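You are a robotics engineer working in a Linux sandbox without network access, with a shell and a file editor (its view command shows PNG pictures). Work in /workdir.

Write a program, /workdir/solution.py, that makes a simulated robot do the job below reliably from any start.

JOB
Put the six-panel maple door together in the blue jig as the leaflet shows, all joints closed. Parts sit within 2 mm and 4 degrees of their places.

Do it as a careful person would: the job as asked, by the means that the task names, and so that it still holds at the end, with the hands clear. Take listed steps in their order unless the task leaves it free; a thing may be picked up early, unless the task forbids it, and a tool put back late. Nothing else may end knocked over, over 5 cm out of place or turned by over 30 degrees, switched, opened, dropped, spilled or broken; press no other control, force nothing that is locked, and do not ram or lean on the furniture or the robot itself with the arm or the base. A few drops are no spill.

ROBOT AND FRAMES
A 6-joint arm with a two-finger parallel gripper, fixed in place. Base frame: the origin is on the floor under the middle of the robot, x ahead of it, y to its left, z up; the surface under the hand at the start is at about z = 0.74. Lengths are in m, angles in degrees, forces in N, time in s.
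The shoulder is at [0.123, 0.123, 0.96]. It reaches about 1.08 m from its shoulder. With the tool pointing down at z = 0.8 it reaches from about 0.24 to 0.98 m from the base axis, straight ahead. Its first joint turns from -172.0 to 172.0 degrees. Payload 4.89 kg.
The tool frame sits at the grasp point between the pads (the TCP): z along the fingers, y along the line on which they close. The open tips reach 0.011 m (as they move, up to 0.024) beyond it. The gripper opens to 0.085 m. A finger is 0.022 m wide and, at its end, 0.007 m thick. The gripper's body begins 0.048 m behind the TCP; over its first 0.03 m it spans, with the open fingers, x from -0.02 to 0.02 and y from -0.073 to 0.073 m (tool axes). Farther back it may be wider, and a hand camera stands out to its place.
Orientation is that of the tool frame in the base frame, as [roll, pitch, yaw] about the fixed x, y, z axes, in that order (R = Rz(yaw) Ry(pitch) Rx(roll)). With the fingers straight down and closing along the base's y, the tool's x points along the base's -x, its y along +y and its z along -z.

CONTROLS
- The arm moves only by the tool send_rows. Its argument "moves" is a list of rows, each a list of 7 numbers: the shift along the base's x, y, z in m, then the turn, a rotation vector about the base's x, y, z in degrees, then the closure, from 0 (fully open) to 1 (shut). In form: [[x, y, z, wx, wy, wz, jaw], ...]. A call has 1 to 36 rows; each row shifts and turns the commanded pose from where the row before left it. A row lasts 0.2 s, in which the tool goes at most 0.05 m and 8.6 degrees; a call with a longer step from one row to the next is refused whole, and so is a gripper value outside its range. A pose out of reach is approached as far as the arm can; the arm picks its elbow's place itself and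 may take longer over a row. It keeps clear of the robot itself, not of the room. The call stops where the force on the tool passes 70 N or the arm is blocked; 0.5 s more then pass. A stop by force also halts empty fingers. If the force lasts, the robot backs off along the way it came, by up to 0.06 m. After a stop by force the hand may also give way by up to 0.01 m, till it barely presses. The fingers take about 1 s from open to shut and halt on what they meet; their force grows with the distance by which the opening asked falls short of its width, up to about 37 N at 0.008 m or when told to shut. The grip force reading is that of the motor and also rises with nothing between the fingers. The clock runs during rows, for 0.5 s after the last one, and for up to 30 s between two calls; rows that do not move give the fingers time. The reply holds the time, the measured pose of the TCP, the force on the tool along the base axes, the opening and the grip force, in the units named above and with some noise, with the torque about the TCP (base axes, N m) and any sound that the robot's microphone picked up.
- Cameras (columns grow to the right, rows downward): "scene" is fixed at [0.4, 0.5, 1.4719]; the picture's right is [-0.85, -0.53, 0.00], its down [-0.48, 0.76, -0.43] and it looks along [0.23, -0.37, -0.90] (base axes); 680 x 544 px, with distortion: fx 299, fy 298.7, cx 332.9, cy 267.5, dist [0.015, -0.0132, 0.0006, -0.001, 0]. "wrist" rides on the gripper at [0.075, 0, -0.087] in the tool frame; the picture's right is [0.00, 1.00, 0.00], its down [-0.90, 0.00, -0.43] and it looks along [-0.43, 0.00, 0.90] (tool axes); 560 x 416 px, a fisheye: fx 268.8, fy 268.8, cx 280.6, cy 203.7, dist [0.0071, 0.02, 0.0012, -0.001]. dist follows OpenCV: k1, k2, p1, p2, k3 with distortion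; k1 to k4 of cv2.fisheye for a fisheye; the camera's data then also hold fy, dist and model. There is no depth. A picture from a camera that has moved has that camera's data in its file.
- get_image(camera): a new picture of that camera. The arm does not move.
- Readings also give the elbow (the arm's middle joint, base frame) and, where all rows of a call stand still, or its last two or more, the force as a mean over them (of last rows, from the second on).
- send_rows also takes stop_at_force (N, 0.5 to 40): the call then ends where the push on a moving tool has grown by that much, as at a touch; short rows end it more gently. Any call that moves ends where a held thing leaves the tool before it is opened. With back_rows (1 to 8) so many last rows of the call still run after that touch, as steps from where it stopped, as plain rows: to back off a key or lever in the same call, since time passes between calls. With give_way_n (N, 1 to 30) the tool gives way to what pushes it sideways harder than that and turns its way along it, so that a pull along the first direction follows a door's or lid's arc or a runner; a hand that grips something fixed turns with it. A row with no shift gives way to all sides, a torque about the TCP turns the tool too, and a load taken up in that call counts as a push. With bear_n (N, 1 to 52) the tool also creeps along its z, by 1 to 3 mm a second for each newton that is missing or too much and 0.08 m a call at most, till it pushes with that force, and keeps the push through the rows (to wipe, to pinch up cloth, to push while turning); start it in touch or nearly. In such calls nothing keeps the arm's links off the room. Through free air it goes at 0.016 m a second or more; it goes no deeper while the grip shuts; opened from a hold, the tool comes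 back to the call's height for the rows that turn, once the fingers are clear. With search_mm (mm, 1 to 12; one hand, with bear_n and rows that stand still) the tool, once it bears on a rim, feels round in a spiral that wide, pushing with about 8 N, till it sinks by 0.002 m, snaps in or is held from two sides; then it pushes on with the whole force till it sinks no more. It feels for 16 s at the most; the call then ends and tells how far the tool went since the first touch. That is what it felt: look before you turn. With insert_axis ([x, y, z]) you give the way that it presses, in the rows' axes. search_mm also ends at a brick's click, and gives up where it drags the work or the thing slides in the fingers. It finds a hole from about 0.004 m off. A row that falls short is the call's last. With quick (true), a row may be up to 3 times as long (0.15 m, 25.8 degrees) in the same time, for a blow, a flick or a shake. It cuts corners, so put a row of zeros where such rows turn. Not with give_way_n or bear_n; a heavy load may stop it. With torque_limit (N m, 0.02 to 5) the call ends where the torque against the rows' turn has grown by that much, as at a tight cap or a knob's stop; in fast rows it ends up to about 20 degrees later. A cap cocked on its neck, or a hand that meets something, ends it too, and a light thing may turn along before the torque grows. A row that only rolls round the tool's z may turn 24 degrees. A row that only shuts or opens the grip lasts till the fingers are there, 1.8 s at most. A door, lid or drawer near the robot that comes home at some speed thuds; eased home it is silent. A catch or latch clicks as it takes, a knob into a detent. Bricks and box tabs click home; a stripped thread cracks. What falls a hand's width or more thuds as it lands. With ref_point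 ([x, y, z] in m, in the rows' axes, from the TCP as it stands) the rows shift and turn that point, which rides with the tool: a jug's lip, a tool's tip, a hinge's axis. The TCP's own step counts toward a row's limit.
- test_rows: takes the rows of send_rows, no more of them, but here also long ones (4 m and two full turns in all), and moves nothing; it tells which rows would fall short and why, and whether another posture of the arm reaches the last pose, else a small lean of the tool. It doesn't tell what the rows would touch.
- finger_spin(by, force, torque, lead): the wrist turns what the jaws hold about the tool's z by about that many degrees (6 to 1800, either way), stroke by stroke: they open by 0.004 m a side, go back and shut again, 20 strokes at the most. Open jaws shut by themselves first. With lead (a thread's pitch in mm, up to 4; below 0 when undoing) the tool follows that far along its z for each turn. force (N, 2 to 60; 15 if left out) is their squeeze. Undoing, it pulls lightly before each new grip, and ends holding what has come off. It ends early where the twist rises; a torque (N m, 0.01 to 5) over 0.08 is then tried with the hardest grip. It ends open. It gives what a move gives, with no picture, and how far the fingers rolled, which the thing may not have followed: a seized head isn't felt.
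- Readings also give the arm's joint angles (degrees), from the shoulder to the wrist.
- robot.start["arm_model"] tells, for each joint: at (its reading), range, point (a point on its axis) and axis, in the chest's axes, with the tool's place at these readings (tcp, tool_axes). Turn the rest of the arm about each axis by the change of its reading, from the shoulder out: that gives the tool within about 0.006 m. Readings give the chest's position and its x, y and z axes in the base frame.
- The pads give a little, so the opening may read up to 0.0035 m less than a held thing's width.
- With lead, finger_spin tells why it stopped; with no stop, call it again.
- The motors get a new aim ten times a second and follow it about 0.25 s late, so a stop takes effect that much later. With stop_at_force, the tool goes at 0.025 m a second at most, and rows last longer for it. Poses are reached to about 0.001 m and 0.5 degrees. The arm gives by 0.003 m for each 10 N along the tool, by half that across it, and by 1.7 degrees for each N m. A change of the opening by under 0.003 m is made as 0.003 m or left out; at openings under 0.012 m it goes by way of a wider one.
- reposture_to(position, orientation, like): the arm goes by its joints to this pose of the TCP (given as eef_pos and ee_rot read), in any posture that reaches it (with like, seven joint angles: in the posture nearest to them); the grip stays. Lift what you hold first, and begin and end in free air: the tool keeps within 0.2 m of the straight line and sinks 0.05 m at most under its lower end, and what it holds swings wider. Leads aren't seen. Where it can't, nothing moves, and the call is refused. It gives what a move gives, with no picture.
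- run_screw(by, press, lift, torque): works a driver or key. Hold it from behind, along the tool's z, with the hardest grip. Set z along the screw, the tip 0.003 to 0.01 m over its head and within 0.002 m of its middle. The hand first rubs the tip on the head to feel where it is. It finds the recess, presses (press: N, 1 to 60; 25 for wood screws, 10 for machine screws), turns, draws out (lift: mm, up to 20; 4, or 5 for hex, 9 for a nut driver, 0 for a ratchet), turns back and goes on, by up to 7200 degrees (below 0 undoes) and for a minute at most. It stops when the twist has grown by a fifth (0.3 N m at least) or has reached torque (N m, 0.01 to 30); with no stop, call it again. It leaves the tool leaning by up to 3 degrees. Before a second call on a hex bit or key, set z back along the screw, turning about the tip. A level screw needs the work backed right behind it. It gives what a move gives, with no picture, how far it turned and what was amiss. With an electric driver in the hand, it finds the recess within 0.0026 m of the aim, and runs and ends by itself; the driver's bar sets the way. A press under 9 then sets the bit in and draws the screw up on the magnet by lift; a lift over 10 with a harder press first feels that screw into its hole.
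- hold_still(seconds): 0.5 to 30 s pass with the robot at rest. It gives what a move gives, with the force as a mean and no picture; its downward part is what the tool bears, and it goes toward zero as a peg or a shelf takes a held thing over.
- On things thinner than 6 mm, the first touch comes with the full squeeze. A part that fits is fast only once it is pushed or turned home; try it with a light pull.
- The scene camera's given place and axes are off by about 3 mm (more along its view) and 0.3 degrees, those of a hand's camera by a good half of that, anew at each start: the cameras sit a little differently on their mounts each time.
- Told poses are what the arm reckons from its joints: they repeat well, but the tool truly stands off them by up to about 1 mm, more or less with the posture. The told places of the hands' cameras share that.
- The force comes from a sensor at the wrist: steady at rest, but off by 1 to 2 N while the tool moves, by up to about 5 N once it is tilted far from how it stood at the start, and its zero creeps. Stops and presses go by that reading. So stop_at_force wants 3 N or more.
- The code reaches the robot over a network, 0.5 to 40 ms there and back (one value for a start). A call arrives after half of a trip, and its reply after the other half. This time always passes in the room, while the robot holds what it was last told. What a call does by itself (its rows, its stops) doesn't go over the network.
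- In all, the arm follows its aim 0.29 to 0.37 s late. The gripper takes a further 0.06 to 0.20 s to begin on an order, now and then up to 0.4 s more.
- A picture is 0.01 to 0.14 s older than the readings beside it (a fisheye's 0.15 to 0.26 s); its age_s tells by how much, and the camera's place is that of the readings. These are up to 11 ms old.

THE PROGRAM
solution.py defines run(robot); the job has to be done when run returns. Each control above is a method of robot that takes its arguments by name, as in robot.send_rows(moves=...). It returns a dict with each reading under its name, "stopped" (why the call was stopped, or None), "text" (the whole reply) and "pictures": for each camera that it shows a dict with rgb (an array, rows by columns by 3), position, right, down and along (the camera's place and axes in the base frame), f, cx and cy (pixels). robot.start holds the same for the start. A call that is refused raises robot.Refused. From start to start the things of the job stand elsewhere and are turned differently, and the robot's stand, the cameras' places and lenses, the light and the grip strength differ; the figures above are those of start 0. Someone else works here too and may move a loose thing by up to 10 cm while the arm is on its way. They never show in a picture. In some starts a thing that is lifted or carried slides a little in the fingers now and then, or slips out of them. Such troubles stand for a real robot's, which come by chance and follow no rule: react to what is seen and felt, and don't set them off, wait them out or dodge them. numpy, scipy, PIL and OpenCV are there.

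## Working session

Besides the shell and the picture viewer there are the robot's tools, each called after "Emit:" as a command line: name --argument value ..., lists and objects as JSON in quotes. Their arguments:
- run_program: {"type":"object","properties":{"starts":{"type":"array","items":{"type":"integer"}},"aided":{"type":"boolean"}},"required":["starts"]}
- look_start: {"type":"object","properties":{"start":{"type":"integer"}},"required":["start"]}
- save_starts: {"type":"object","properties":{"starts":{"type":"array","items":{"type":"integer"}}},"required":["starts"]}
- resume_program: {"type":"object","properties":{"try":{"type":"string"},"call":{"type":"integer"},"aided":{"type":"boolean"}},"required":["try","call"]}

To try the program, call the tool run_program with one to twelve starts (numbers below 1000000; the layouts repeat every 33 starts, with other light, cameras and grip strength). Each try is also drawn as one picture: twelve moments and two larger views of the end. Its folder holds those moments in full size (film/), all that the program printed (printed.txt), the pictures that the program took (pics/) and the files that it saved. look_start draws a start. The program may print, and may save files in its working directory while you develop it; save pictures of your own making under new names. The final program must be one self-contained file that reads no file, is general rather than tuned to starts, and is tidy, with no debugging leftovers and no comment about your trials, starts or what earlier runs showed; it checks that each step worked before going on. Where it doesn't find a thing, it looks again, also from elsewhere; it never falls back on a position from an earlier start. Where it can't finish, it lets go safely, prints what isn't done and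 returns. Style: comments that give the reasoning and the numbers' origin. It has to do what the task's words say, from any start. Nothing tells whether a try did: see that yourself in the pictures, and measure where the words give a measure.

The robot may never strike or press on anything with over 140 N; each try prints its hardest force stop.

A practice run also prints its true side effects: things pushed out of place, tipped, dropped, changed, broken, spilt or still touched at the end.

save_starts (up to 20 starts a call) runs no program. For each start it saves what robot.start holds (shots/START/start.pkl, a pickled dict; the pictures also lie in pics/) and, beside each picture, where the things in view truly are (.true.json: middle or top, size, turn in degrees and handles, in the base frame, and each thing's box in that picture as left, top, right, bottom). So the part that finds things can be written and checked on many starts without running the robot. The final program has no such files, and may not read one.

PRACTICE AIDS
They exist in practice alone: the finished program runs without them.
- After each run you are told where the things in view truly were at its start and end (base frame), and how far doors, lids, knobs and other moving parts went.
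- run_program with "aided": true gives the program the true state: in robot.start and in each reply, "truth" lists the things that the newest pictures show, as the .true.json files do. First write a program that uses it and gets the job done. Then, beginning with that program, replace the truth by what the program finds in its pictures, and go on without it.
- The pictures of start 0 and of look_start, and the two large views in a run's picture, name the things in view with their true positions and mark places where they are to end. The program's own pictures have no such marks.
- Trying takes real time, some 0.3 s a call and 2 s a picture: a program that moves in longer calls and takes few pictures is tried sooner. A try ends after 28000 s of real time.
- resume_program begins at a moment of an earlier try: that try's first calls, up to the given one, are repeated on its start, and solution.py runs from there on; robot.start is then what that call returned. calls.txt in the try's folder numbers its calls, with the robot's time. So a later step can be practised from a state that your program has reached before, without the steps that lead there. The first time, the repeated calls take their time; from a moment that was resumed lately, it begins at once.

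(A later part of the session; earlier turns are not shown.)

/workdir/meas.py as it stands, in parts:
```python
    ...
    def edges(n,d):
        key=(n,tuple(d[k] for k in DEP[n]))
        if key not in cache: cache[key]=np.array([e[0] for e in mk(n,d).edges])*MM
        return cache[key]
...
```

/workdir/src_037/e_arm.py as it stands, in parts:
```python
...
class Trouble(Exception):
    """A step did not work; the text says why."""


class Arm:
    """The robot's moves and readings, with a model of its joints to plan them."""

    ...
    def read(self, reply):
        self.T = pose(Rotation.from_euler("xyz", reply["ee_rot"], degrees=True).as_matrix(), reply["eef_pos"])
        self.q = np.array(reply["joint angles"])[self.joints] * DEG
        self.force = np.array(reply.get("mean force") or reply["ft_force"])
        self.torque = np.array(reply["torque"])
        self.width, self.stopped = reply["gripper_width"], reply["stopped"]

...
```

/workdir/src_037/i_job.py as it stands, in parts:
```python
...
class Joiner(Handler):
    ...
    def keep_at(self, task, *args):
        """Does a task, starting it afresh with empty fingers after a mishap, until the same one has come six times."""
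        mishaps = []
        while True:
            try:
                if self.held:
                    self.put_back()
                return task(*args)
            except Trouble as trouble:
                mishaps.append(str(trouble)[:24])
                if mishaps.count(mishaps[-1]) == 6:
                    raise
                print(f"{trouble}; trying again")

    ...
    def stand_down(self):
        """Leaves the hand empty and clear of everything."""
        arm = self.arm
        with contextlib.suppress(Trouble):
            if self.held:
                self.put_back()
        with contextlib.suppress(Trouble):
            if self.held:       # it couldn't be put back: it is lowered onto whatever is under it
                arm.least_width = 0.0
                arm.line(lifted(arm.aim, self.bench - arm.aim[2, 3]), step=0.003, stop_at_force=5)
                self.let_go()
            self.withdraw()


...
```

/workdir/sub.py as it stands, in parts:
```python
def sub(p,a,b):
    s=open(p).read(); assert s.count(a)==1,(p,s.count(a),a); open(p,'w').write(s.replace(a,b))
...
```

```bash
cd /workdir && cat src/d_fit.py src/d_silhouette.py src/g_find.py
```

```text
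# ---------------------------------------------------------------- fitting shapes to pictures

class Outline:
    """The edge points of a shape that a view should show, and where."""

    def __init__(self, view, shape, T, others=(), sides=False, within=9.0):
        R = T[:3, :3]
        points = apply(T, shape.points)
        to_eye = unit(view.eye - points)
        n1, n2 = shape.n1 @ R.T, shape.n2 @ R.T
        c1, c2 = (n1 * to_eye).sum(1), (n2 * to_eye).sum(1)
        # The light comes from above: an upward face is brighter than whatever lies past its edge.
        lit1, lit2 = (n1[:, 2] > 0.75) & (c1 > 0.2), (n2[:, 2] > 0.75) & (c2 > 0.2)
        lit = lit1 | lit2
        outward = np.where((lit1 | (~lit & (c1 > c2)))[:, None], n2, n1)
        keep = lit.copy()
        if sides:       # an upright face shows its edge only against the background
            keep |= (np.maximum(c1, c2) > 0.02) & (np.minimum(c1, c2) < 0.02)
        uv = view.project(points)
        keep &= view.shows(uv) & (np.linalg.norm(view.eye - points, axis=1) < within)
        for solid, where in [(shape, T), *others]:
            if keep.any():
                keep[keep] = ~solid.hides(where, view.eye, points[keep])
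        self.view, self.colour = view, shape.colour
        self.points, self.uv, self.lit = shape.points[keep], uv[keep], lit[keep] & (not sides)
        self.direction = np.abs(shape.along[keep]).argmax(1)
        self.share = np.bincount(shape.edge[keep])[shape.edge[keep]] ** -0.7      # short edges count, too
        self.tangent = unit(view.project(points[keep] + 1e-4 * shape.along[keep] @ R.T) - self.uv)
        self.normal = self.tangent[:, ::-1] * [-1, 1]
        side = ((view.project(points[keep] + 1e-4 * outward[keep]) - self.uv) * self.normal).sum(1)
        self.normal *= np.where(side < 0, -1, 1)[:, None]

    def contrast(self, step):
        """How much like this outline's edges a colour step from inside to outside is."""
        lit = self.lit.reshape((-1,) + (1,) * (step.ndim - 2))
        # Against white paper only the hue tells.
        signed = np.maximum(step @ (self.colour + 0.12), (step[..., 0] - step[..., 2]) * self.colour[0])
        return np.where(lit, signed, 0.8 * np.linalg.norm(step, axis=-1))

    def measure(self, reach):
        """Looks for each edge up to `reach` pixels to either side. Sets `found` and `offset`."""
        s = span(reach + 1, 0.25)
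        grid = (self.uv[:, None, None] + s[:, None, None] * self.normal[:, None, None]
                + np.array([-1.0, 0, 1.0])[:, None] * self.tangent[:, None, None])
        profile = sample(self.view.smooth, grid, cv2.INTER_CUBIC).mean(2)
        slope, s = self.contrast(profile[:, :-4] - profile[:, 4:]), s[2:-2]
        peak = (slope[:, 2:-2] >= slope[:, 1:-3]) & (slope[:, 2:-2] > slope[:, 3:-1])
        k = np.argmax(np.where(peak, slope[:, 2:-2], 0) * np.exp(-0.5 * (s[2:-2] / reach) ** 2), 1) + 2
        rows = np.arange(len(k))
        a, b, c = slope[rows, k - 2], slope[rows, k], slope[rows, k + 2]
        self.found = peak[rows, k - 2] & (b > 3.0)
        self.weight = np.clip(b / 12, 0.1, 1) * self.found
        self.offset = s[k] + np.clip(0.25 * (a - c) / np.minimum(a - 2 * b + c, -1e-6), -0.5, 0.5)
        self.offset -= 0.2 * self.lit       # blur makes a bright face look that much larger

    def misfit(self, T):
        """Pixels from each measured edge to where the shape at T has it."""
        return ((self.view.project(apply(T, self.points)) - self.uv) * self.normal).sum(1) - self.offset


class Fit:
    """A shape's pose, refined on its edges in some views.

    `prior` holds the six standard deviations of the first guess, in the axes of `frame` or the shape's
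    own; a seventh is for the 0.2 pixels or so by which a part's shaded edges lie inward.
    `support` is the share of expected edges that were seen in place, for the worse edge direction.
    """

    def __init__(self, views, shape, T, prior, others=(), sides=False, reach=3.0, within=9.0, frame=None):
        v, frame = np.zeros(len(prior)), T if frame is None else frame
        rest = inv(frame) @ T
        for r in (reach, min(reach, 2.0), 1.25):
            lines = [Outline(view, shape, frame @ motion(v) @ rest, others, sides, within) for view in views]
            lines = [line for line in lines if len(line.uv)]
            if not lines:
                self.T, self.support, self.count, self.score, self.evidence = T, 0.0, 0, 0.0, 0.0
                return
            for line in lines:
                line.measure(r)
            weight = np.concatenate([line.weight for line in lines])

            def misfit(v):
                return np.concatenate([line.misfit(frame @ motion(v) @ rest) for line in lines]) + (v[6:] - 0.2).sum()
            v = least_squares(misfit, weight, v, prior, r)
        self.T = frame @ motion(v) @ rest
        good = (weight > 0) & (np.abs(misfit(v)) < 0.9)
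        direction = np.concatenate([line.direction for line in lines])
        shares = [good[direction == a].mean() for a in range(3) if (direction == a).sum() >= 5]
        self.support, self.count = min(shares, default=0.0), int(good.sum())
        share = np.concatenate([line.share for line in lines])
        self.score = np.average(weight * np.exp(-(misfit(v) / 0.8) ** 2), weights=share)
        self.evidence = (self.score - 0.35) * share.sum()


def least_squares(misfit, weight, v, prior, reach):
    """Gauss-Newton steps that give little weight to edges far off."""
    r = misfit(v)
    J = np.stack([(misfit(v + 1e-5 * e) - r) / 1e-5 for e in np.eye(len(v))], 1)
    for scale in (0.7, 0.5, 0.35, 0.3, 0.3):
        # Half a pixel for each point: neighbours' errors aren't independent.
        w = weight / (1 + (r / (scale * reach)) ** 2) ** 2 / 0.5 ** 2
        H = J.T @ (J * w[:, None]) + np.diag(prior ** -2.0)
        step = -np.linalg.solve(H, J.T @ (w * r) + v / prior ** 2)
        v, r = v + step, r + J @ step
    return v


def best_shifts(view, shape, T, ranges, count, others=(), sides=False, frame=None):
    """Tries a grid of motions of the shape ({which of the six: values}); returns the best few poses."""
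    line = Outline(view, shape, T, others, sides)
    if len(line.uv) < 8:
        return [T]
    grid = np.zeros((int(np.prod([len(r) for r in ranges.values()])), 6))
    grid[:, list(ranges)] = list(itertools.product(*ranges.values()))
    frame, scores = T if frame is None else frame, []
    points = apply(inv(frame) @ T, line.points)
    for part in np.array_split(grid, len(grid) * len(line.uv) // 200000 + 1):
        moved = np.einsum("mij,nj->nmi", Rotation.from_rotvec(part[:, 3:]).as_matrix(), points) + part[:, :3]
        uv = view.project(apply(frame, moved))
        out = 1.5 * line.normal[:, None]
        contrast = line.contrast(sample(view.smooth, uv - out) - sample(view.smooth, uv + out))
        scores.append(line.share @ (np.tanh(contrast / 30) * view.shows(uv)))
    scores = np.concatenate(scores).reshape([len(r) for r in ranges.values()])
    peaks = np.flatnonzero(scores == maximum_filter(scores, 3))
    return [frame @ motion(grid[i]) @ inv(frame) @ T for i in peaks[np.argsort(-scores.flat[peaks])[:count]]]


def best_shift(view, shape, T, ranges, others=(), sides=False, frame=None):
    return best_shifts(view, shape, T, ranges, 1, others, sides, frame)[0]


def find_rectangles(view, height, length, width, colour, near, radius, least):
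    """Level rectangles of a material at a height, within `radius` of `near`: (score, pose), best first.

    The picture is laid flat onto that height. A place scores by the least of the colour steps over
    the rectangle's sides, so a piece of something longer or wider doesn't count.
    """
    cell = min(2.0 * MM, width / 4)
    axis = span(np.hypot(radius + length / 2, width / 2) + 0.01, cell)
    gx, gy = np.meshgrid(axis, axis)
    points = np.stack([gx + near[0], gy + near[1], np.full_like(gx, height)], -1)
    uv = view.project(points)
    seen = (view.shows(uv) & (unit(view.eye - points)[..., 2] > 0.45)).astype(np.float32)
    flat = np.dstack([sample(view.smooth @ colour, uv) * seen, seen])
    # In the turned picture half the length is a whole number of cells, and so is half the width.
    a, b = 2 * int(np.clip(round(length / 0.01), 8, 32)), int(round(width / 2 / cell))
    step = np.array([length / 2 / a, width / 2 / b])
    inner = (radius / step).astype(int)
    middle = inner + [a + 2, b + 2]
    hits = []
    for angle in np.linspace(0, 180, int(length / cell * 0.6) + 1, endpoint=False):
        M = turn(Z, angle)[:2, :2] * step / cell
        level = cv2.warpAffine(flat, np.c_[M, len(axis) // 2 - M @ middle], tuple(2 * middle + 1),
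                               flags=cv2.WARP_INVERSE_MAP | cv2.INTER_LINEAR)
        steps = []
        for box, sides in (((int(a * 0.8) | 1, 1), [(x * a // 2, y * b, 0, 2 * y) for x in (-1, 1) for y in (-1, 1)]),
                           ((1, int(b * 1.4) | 1), [(x * a, 0, 2 * x, 0) for x in (-1, 1)])):
            mean = cv2.blur(level, box)
            mean = np.where(mean[..., 1] > 0.5, mean[..., 0] / np.maximum(mean[..., 1], 0.5), np.float32("nan"))
            for x, y, dx, dy in sides:
                inside, outside = (mean[b + 2 + y + k * dy:, a + 2 + x + k * dx:][:2 * inner[1] + 1, :2 * inner[0] + 1]
                                   for k in (-1, 1))
                steps.append(inside - outside)
        score = np.fmax(np.min(steps, 0) + 0.05 * sum(steps), 0)
        for j, i in zip(*np.nonzero((score > least) & (score == cv2.dilate(score, np.ones((5, 9)))))):
            at = (np.array([i, j]) - inner) * step
            hits.append((float(score[j, i]), shift(near[0], near[1], height) @ turn(Z, angle) @ shift(*at)))
    found = []
    for score, T in sorted(hits, key=lambda hit: -hit[0]):
        if all(np.linalg.norm(T[:3, 3] - other[:3, 3]) > max(width, 0.015) for _, other in found):
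            found.append((score, T))
    return found


# ---------------------------------------------------------------- finding a part that may lie in any way

def cast(solids, eye, rays):
    """How far each ray goes before it meets one of some blocks."""
    nearest = np.full(rays.shape[:-1], np.inf)
    for block in itertools.chain(*solids):
        axes, way = block[6:].reshape(3, 3), block[:3] - eye
        cone = rays @ unit(way) > np.sqrt(max(1 - block[3:6] @ block[3:6] / (way @ way), 0)) - 1e-3
        ends = (axes @ way + [[[-1]], [[1]]] * block[3:6]) / (rays[cone] @ axes.T + 1e-12)
        enter, leave = ends.min(0).max(1), ends.max(0).min(1)
        nearest[cone] = np.minimum(nearest[cone], np.where((0 < enter) & (enter < leave), enter, np.inf))
    return nearest


class Backdrop:
    """A picture, at half size, set against what a cell knows.

    `wood` is 1 where it shows wood that no known part accounts for, -1 where it shows bare bench
    or jig, and 0 where it can't tell. `depth` is the distance to the known things.
    """

    def __init__(self, view, cell):
        self.view, self.rays = view, view.rays()
        plane = (cell.bench - view.eye[2]) / np.minimum(self.rays[..., 2], -0.2)
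        on_bench = (cell.outside(view.eye + self.rays * plane[..., None]) < -5 * MM) & (self.rays[..., 2] < -0.2)
        groups = ([cell.jig.blocks()], [p.blocks() for p in cell.parts if p.shape is not PANEL],
                  [p.blocks() for p in cell.parts if p.shape is PANEL], cell.white)
        layers = [np.where(on_bench, plane, 9.0), *(cast(group, view.eye, self.rays) for group in groups)]
        self.depth, front = np.min(layers, 0).astype(np.float32), np.argmin(layers, 0)
        seen = (view.valid[::2, ::2] > 0) & (self.depth < 9)
        # Each less a rim, for the blur and for errors in the known poses.
        bare, frame, panel = (seen & (cv2.erode(mask.astype(np.uint8), np.ones((3, 3))) > 0)
                              for mask in (front < 2, front == 2, front == 3))
        # Colour as brightness, red over blue, and green over both, in logarithms from the bench's own.
        soft = cv2.GaussianBlur(view.rgb, (0, 0), 1.2)[::2, ::2]
        colour = np.log(soft + 2) @ [[0, 1, -0.5], [1, 0, 1], [0, -1, -0.5]]
        colour -= np.median(colour[bare & (front == 0)], 0) if (bare & (front == 0)).any() else 0
        # Weights fitted to pictures in many lights: wood is greener than the bench, a panel redder than the frame.
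        wood, red = np.tanh(colour @ [1.25, 0.75, 75] - 1.5), np.tanh(colour @ [2.4, 20, -55] + 0.3)
        self.wood = (wood * bare).astype(np.float32)
        self.over_frame = (0.4 * np.minimum(wood, red) * frame).astype(np.float32)
        self.over_panel = (0.4 * np.minimum(wood, -red) * panel).astype(np.float32)

    def blobs(self, least):
        """For each patch of stray wood over some area, the largest first: the points that it hides."""
        mask = ((self.wood > 0.5) & (self.depth < 0.7)).astype(np.uint8)
        mask &= cv2.dilate(cv2.erode(mask, np.ones((2, 2))), np.ones((2, 2)), anchor=(0, 0))
        labels = cv2.connectedComponents(mask)[1]
        areas = np.bincount(labels.ravel(), (mask * (2 * self.depth / self.view.f[0]) ** 2).ravel())
        return [self.view.eye + self.rays[labels == i] * self.depth[labels == i, None]
                for i in np.argsort(-np.bincount(labels.ravel())) if areas[i] > least]

    def evidence(self, shape, points):
        """What the picture says for or against a shape's wood at some points."""
        uv = self.view.project(points) / 2
        shown = np.linalg.norm(points - self.view.eye, axis=-1) < sample(self.depth, uv, cv2.INTER_NEAREST) + 2 * MM
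        return sample(self.wood + (self.over_frame if shape is PANEL else self.over_panel), uv) * shown

    def cover(self, shape, rot, at):
        """For many poses of a shape: the stray wood that it covers, less the bare background (solid angle)."""
        points, normals = (v @ rot.transpose(0, 2, 1) for v in shape.skin)
        points = points + at[:, None]
        to_eye = self.view.eye - points
        angle = np.maximum((normals * to_eye).sum(-1), 0) / np.maximum(np.linalg.norm(to_eye, axis=-1), 0.1) ** 3
        return (self.evidence(shape, points) * angle).sum(1)


def silhouette_poses(backdrops, shape, seeds, bench, rng):
    """Poses of a shape near some points that best cover the stray wood in some pictures.

    Many guesses each take random steps, which get shorter, and the worst drop out.
    """
    def scored(rot, at):
        at[:, 2] = np.maximum(at[:, 2], bench + (np.abs(rot[:, 2]) @ shape.hull[:, :, 1].T).max(1))
        return np.concatenate([sum(backdrop.cover(shape, rot[i:i + 600], at[i:i + 600]) for backdrop in backdrops)
                               for i in range(0, len(at), 600)])
    # Half of the guesses lie squarely on a face, as most things do.
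    square = Rotation.from_euler("yxz", np.c_[np.full(3000, 90 * (shape.kind == "rail")), rng.integers(0, 2, 3000) * 90,
                                              rng.uniform(0, 180, 3000)], degrees=True)
    rot = Rotation.from_quat(np.vstack([square.as_quat(), rng.normal(size=(3000, 4))])).as_matrix()
    at = rng.choice(seeds, len(rot)) + np.einsum("nij,nj->ni", rot, rng.normal(size=(len(rot), 3)) * shape.half / 3)
    best = np.argsort(-scored(rot, at))[:150]
    lever = np.maximum(np.roll(shape.half, 1), np.roll(shape.half, 2))
    for reach in np.geomspace(0.014, 0.001, 22):
        tries = 1800 // len(best)
        rot, at = rot[best.repeat(tries)], at[best.repeat(tries)]
        steps = rng.normal(size=(len(at), 6)) * reach * (rng.random((len(at), 6)) < 0.5)
        steps[::tries] = 0
        at += np.einsum("nij,nj->ni", rot, steps[:, :3])
        rot = rot @ Rotation.from_rotvec(steps[:, 3:] / lever).as_matrix()
        score = scored(rot, at).reshape(-1, tries)
        kept = np.argsort(-score.max(1))[:max(10, int(len(score) * 0.85))]
        best = score.argmax(1)[kept] + tries * kept
    return [pose(rot[i], at[i]) for i in best]


# ---------------------------------------------------------------- finding things

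class Rest:
    """A way in which a shape stands, and the level rectangle that then shows from above (mm)."""

    def __init__(self, shape, attitude, top, length, width, least):
        self.shape, self.attitude, self.least = shape, attitude, least
        self.top, self.length, self.width = top * MM, length * MM, width * MM
        self.middle = 0.0 if shape is JIG else self.top - np.abs(attitude[2, :3]) @ shape.half


UPRIGHT, ON_SIDE = np.eye(4), turn(X, 90)
RAIL_FLAT = turn(Z, 90) @ ON_SIDE
JIG_REST = Rest(JIG, UPRIGHT, 11.1, 549.4, 89, 25)
IN_HOLDER = Rest(PANEL, UPRIGHT, 91.4, 118.6, 5.7, 36)
RESTS = [Rest(STILE, turn(X, 180), 45, 480, 19, 22), Rest(MIDDLE_RAIL, RAIL_FLAT, 19, 160, 45, 20), IN_HOLDER,
         Rest(MUNTIN, UPRIGHT, 30, 99.2, 19, 15)]
NEEDED = {"stile": 2, "rail": 4, "muntin": 3, "panel": 6}


def facing(target, distance, slant, yaw):
    """The tool pose whose camera sees a point `slant` degrees off the vertical, from the side `yaw`.

    The point then lies 10 degrees off the fingers' direction, amid the picture's unhidden part.
    """
    T = pointing_down(yaw, 10 - slant)
    eye = target - distance * (T @ turn(Y, -10))[:3, 2]
    return shift(*(eye - T[:3, :3] @ CAMERA[:3, 3])) @ T


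def is_grooved(view, part, face, others):
    """Whether a narrow face has a groove, or None if the picture doesn't settle it."""
    half = part.shape.half
    line = face * half + np.linspace(-0.65, 0.65, 21)[:, None] * half * (half == half.max())
    # The middle and the two lips; seen from the side, a groove is darkest just under its upper lip.
    across = np.array([-5.2, 0, 5.2, -7.5, 7.5]) + 0.6 * part.T[2, 1]
    points = apply(part.T, line[:, None] + across[:, None] * MM * Y)
    uv = view.project(points)
    good = view.shows(uv).all(1) & (unit(view.eye - points[:, 1]) @ (part.T[:3, :3] @ face) > 0.5)
    for shape, T in others:
        good &= ~shape.hides(T, view.eye, points.reshape(-1, 3)).reshape(points.shape[:2]).any(1)
    if good.sum() < 7 or np.median(np.linalg.norm(uv[good, 0] - uv[good, 2], axis=1)) < 7:     # pixels
        return None
    light = sample(view.smooth, uv[good]).sum(-1) + 1
    # A plain face is evenly shaded; a groove is a fifth darker than its lips or more.
    ratio = np.median(2 * light[:, 1] / (light[:, 0] + light[:, 2]))
    return None if 0.85 < ratio < 0.92 else bool(ratio < 0.9)


class Bench(Cell):
    """Finds the jig, and the parts as they are laid out."""

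    def loose(self, kind):
        return [p for p in self.parts if p.shape.kind == kind and not p.fitted]

    def missing(self):
        return [kind for kind, count in NEEDED.items() if sum(p.shape.kind == kind for p in self.parts) < count]

    def forget(self, part):
        """Takes a part off the list; the search for it will begin where it was."""
        self.parts.remove(part)
        self.lost = part

    def look_at(self, target, choices):
        """A picture of a point from the first of some (distance, slant, yaw) that the arm can take."""
        for choice in choices:
            goal = facing(target, *choice)
            if self.room(goal) > 0.012 and self.route(goal) is not None:
                self.travel(goal)
                return self.look()
        return None

    def overlook(self, target, distance=0.38):
        """A picture of the bench round a point, from as steeply above as the arm reaches."""
        toward = heading(self.arm.points[0] - target)
        return self.look_at(target, [(distance + more, slant, yaw) for more in (0, 0.1)
                                     for slant in (12, 22, 32, 42, 50) for yaw in (180, toward)])

    def rest_fit(self, part, view, slack=0.0):
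        """Fits a resting part, which stays level. It may be up to `slack` from where it is thought to be."""
        T, others = part.T, self.others(part)
        up = np.abs(T[2, :3]) > 0.7
        if slack:
            ranges = {axis: span(slack, 1.5 * MM) for axis in np.flatnonzero(~up)}
            ranges[3 + up.argmax()] = span(slack, 1.5 * MM) / part.shape.half.max()
            T = best_shift(view, part.shape, T, ranges, others)
        prior = np.r_[np.where(up, 0.5, 5) * MM, np.where(up, 3, 0.05) * DEG]
        fit = Fit([view], part.shape, T, prior, others, reach=4.0)
        twist = numbers(fit.T @ inv(T))[5] / DEG
        fit.T = pose((turn(Z, twist) @ T)[:3, :3], (*fit.T[:2, 3], T[2, 3]))
        return fit

    def confirm(self, part, view, slack=6 * MM):
        """Whether a picture shows a resting part about where it is thought to be (None: unclear). Refines its pose."""
        if part.level:
            fit = self.rest_fit(part, view)
            if fit.support < 0.85 and slack:
                fit = max(fit, self.rest_fit(part, view, slack), key=lambda f: f.support * f.count)
            # Less proof is needed for a part that is known already: a short edge may be hard to see.
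            there = fit.support > 0.6 or (part in self.parts and fit.support > 0.4 and fit.score > 0.55)
        else:
            fit = Fit([view], part.shape, part.T, spread(0.4, 0.4, 0.4, 0.4, 0.4, 0.4), self.others(part), sides=True)
            there = fit.score > 0.35
        if there and fit.count > 20:
            part.T = fit.T
            return True
        return None if fit.score > 0.4 else False

    def candidates(self, view, rest, near, radius):
        """Parts that a picture may show in one way of standing, with their scores."""
        found = find_rectangles(view, self.bench + rest.top, rest.length, rest.width, rest.shape.colour,
                                near, radius, rest.least)
        return [(score, view, Part(rest.shape, T @ shift(0, 0, rest.middle - rest.top) @ rest.attitude))
                for score, T in found[:8]]

    def note_holder(self, panel):
        """Marks a panel's share of the holder, which is 90 mm wide and 24 high."""
        upright = shift(*panel.T[:3, 3]) @ turn(Z, heading(panel.T[:3, 0]))
        self.holder.append(blocks([(-0.046, 0.046), (-0.021, 0.021), (-0.05, -0.025)], upright))

    def detect(self, views):
        """Adds the missing parts that the pictures show."""
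        for rest in RESTS:
            if rest.shape.kind not in self.missing():
                continue
            found = [c for view in views for c in self.candidates(view, rest, view.middle(self.bench), 0.3)]
            for _, view, part in sorted(found, key=lambda c: -c[0]):
                taken = np.vstack([p.blocks() for p in [*self.parts, self.jig]])
                if rest.shape.kind not in self.missing() or clearance(part.blocks(), taken) < -2 * MM:
                    continue
                # One rim of a grooved face and the lit side below it can pass for the whole face.
                if self.confirm(part, view, 14 * MM) and clearance(part.blocks(), taken) > -2 * MM:
                    self.parts.append(part)
                    self.note_grooves(part, views)
                    if rest is IN_HOLDER:
                        self.note_holder(part)

    def note_grooves(self, part, views):
        """Reads the narrow faces of a stile or rail; once its grooves are clear, turns the model to suit."""
        if part.known:
            return
        faces, grooved = (Z, -Z) if part.shape is STILE else (X, -X), part.grooved
        for view, index in itertools.product(views, (0, 1)):
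            if grooved[index] is None:
                grooved[index] = is_grooved(view, part, faces[index], self.others(part))
        settled = [p.shape for p in self.parts if p.known]
        one_groove = part.shape is STILE or False in grooved or settled.count(MIDDLE_RAIL) == 2
        if one_groove and grooved != [None, None]:
            part.known = True
            if grooved[0] is False or (grooved[0] is None and grooved[1]):
                part.T = part.T @ turn(X if part.shape is STILE else Z, 180)
            if part.shape is MIDDLE_RAIL:
                part.shape = END_RAIL
        elif part.shape is MIDDLE_RAIL and (grooved == [True, True] or settled.count(END_RAIL) == 2):
            part.known = True

    def identify(self, kind):
        """Looks at the narrow faces of stiles or rails until it is clear where their grooves are."""
        # The outer rails and the faces toward the robot come first: that is the least way to go.
        parts = self.loose(kind)
        parts.sort(key=lambda p, all_parts=tuple(parts): -sum(apart(p.T, other.T)[0] for other in all_parts))
        for slant, side, part in itertools.product((50, 42), (1, -1), parts):
            self.note_grooves(part, [])
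            normal = part.T[:3, 2 if kind == "stile" else 0]
            sign = side * np.sign(normal @ (self.arm.points[0] - part.T[:3, 3]))
            level = abs(normal[2]) > 0.5
            if part.known or (not level and part.grooved[int(sign < 0)] is not None):
                continue
            view = self.overlook(part.T[:3, 3], 0.25) if level else self.look_at(
                part.T[:3, 3], [(0.2, slant - less, heading(sign * normal) + swerve)
                                for swerve in (0, 25, -25, 45, -45) for less in (0, 12)])
            if view:
                if not self.confirm(part, view):
                    self.forget(part)
                    raise Trouble(f"a {kind} is not where it was")
                self.note_grooves(part, [view])
        for part in parts:
            self.note_grooves(part, [])

    def find_jig(self):
        """Finds the jig, then calibrates the camera on it with the hand turned four ways."""
        for y, x in itertools.product((0.17, -0.15, 0.5), (0.72, 0.9)):
            view = self.overlook(np.array([x, y, self.bench]), 0.42)
            for _, _, jig in self.candidates(view, JIG_REST, (x, y), 0.25)[:2] if view else []:
                if self.confirm(jig, view, 0):
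                    break
            else:
                continue
            # The door's frame: x along the jig, y toward the robot.
            jig.T = jig.T @ turn(Z, 0 if jig.T[:3, 1] @ jig.T[:3, 3] < 0 else 180)
            self.jig = jig
            break
        else:
            raise Trouble("the jig is not to be seen")
        views = [view]
        for x, y, yaw, tilt in ((170, 10, 90, 0), (-170, -10, 90, -45), (-170, -20, 90, 0),
                                (-170, 0, 0, 0), (-150, 0, 180, 0)):        # over the cheeks, in mm and degrees
            goal = self.jig.T @ shift(x * MM, y * MM, 0.135) @ pointing_down(yaw, tilt)
            if self.room(goal) > 0.02:
                self.travel(goal)
                views.append(self.look())
        self.calibrate(views)
        return views

    def tour(self, stray=0.0):
        """Pictures of the whole bench, which reaches 0.7 m to each side of the jig and 0.4 m behind it.

        The places may `stray` by chance, so that a second tour doesn't miss what the first one did.
        """
        for place in ((-0.45, 0.13), (-0.45, -0.12), (-0.1, -0.18), (0.0, 0.16), (0.43, 0.14), (0.4, -0.06)):
            view = self.overlook(apply(self.jig.T, (*place + self.rng.uniform(-stray, stray, 2), 0)))
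            if view:
                yield view

    def fence(self, views):
        """Marks the bench's edges and, as room to keep off, the white things on it: the leaflet's board and a can."""
        grid = np.dstack(np.meshgrid(span(0.9, 0.005), span(0.6, 0.005), 0.0))
        points, blues, covered = apply(self.jig.T, grid), [], False
        for view in views:
            uv, rays = view.project(points), unit(points - view.eye)
            shown = view.shows(uv) & (rays[..., 2] < -0.45)
            wood = np.isfinite(cast([p.blocks() for p in self.parts], view.eye, rays))      # white, too, in a glare
            blues.append(np.ma.masked_where(~shown | wood, np.log(sample(view.smooth, uv) + 2) @ [-1, 0, 1]))
            covered |= shown & wood
        blue = np.ma.median(np.ma.stack(blues), 0)
        blue = (blue - np.ma.median(blue[np.linalg.norm(grid, axis=2) < 0.3])).filled(np.where(covered, 0, np.inf))

        def patches(mask, finest, gap):
            mask = cv2.morphologyEx(mask.astype(np.uint8), cv2.MORPH_OPEN, np.ones((finest, finest)))
            count, labels = cv2.connectedComponents(cv2.morphologyEx(mask, cv2.MORPH_CLOSE, np.ones((gap, gap))))
            return [grid[labels == i, :2].astype(np.float32) for i in range(1, count)]
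        # In the logarithm of blue over red, maple is 0.1 above the bench, grey or white 0.35 and the blue things 0.7.
        # What stands on the bench, or a glare, may cut its brown into several patches.
        brown = np.vstack([patch for patch in patches(blue < 0.2, 9, 1) if len(patch) > 1000])
        corners = cv2.convexHull(cv2.boxPoints(cv2.minAreaRect(brown)))[:, 0]
        self.ground = apply(self.jig.T, np.c_[corners, np.zeros(4)])[:, :2]
        behind = (grid[..., 1] < -0.06) & (self.outside(points) < -0.015)
        for blob in patches((np.abs(blue - 0.4) < 0.18) & behind, 3, 7):
            if len(blob) > 1000:
                # The board stands on the longest edge that faces the robot. It leans back, and is 0.3 m high.
                corners = cv2.approxPolyDP(cv2.convexHull(blob), 0.008, True)[:, 0]
                a, b = max(zip(np.roll(corners, -1, 0), corners), key=lambda ends: (ends[1] - ends[0])[0])
                T = shift(*a) @ turn(Z, heading(b - a))
                x, y = ((blob - a) @ T[:2, :2]).T
                ends = x[y > -0.035].min() - 0.025, x[y > -0.035].max() + 0.025
                self.white.append(blocks([ends, (-0.2, 0.008), (0, 0.32)], self.jig.T @ T @ turn(X, 25)))
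            elif len(blob) > 100:
                x, y = blob[blob[:, 1] > blob[:, 1].max() - 0.012].mean(0)      # the can's foot
                self.white.append(blocks([(x - 0.075, x + 0.075), (y - 0.125, y + 0.035), (0, 0.14)], self.jig.T))
```

```bash
cd /workdir && head -20 solution.py; ls src; cat build.py
```

```text
import contextlib
import functools
import itertools

import cv2
import numpy as np
from scipy.ndimage import maximum_filter
from scipy.spatial.transform import Rotation

MM = 0.001
DEG = np.pi / 180
X, Y, Z = np.eye(3)


# ---------------------------------------------------------------- poses (4 x 4 matrices)

def pose(rot=None, at=(0, 0, 0)):
    T = np.eye(4)
    if rot is not None:
        T[:3, :3] = rot
a_geom.py
b_shape.py
c_view.py
d_fit.py
d_silhouette.py
e_arm.py
f_cell.py
g_find.py
g_strays.py
h_plan.py
i_job.py
import sys,glob
parts=sorted(glob.glob('/workdir/src/[a-y]_*.py'))
src=''.join(open(p).read() for p in parts)
if len(sys.argv)>1:
    for n in ['common','trace']+sys.argv[1:]: src+='\n\n'+open(f'/workdir/dev/{n}.py').read()
compile(src,'solution','exec')
open('/workdir/solution.py','w').write(src); print(len(src.splitlines()),'lines')
```

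```bash
cd /workdir && cat > /tmp/p2.py <<'EOF'
from sub import *
p='src/a_geom.py'
s=open(p).read()
open(p,'w').write('''"""Puts the six-panel maple door together in the blue jig, in the leaflet's order.

The wrist camera finds the jig and the parts by fitting box models to their edges. Each part is then
taken, measured in the fingers, lowered into its grooves by feel, and looked at (and pressed, if need
be) before the next. A part that has been moved or has slipped is searched for and taken as it lies.

Lengths are in m and angles in degrees, unless a comment says otherwise; joint angles are in rad.
"""
'''+s)
p='src/e_arm.py'
sub(p,'''    """A step did not work; the text says why."""
''','''    """A step did not work; the text says why."""


MISHAPS = Trouble, ValueError       # numpy raises the second where a picture holds nothing to measure
''')
p='src/i_job.py'
s=open(p).read()
s=s.replace('except Trouble as trouble','except MISHAPS as trouble').replace('suppress(Trouble)','suppress(*MISHAPS)')
open(p,'w').write(s)
EOF
./py.sh /tmp/p2.py && python3 build.py && python3 /tmp/unused.py; awk 'length>120{print FILENAME": "FNR}' solution.py; grep -n "MISHAPS" solution.py; cp solution.py solution_038.py
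```

```text
2237 lines
608:MISHAPS = Trouble, ValueError       # numpy raises the second where a picture holds nothing to measure
2201:            except MISHAPS as trouble:
2218:        with contextlib.suppress(*MISHAPS):
2221:        with contextlib.suppress(*MISHAPS):
2234:    except MISHAPS as trouble:
```

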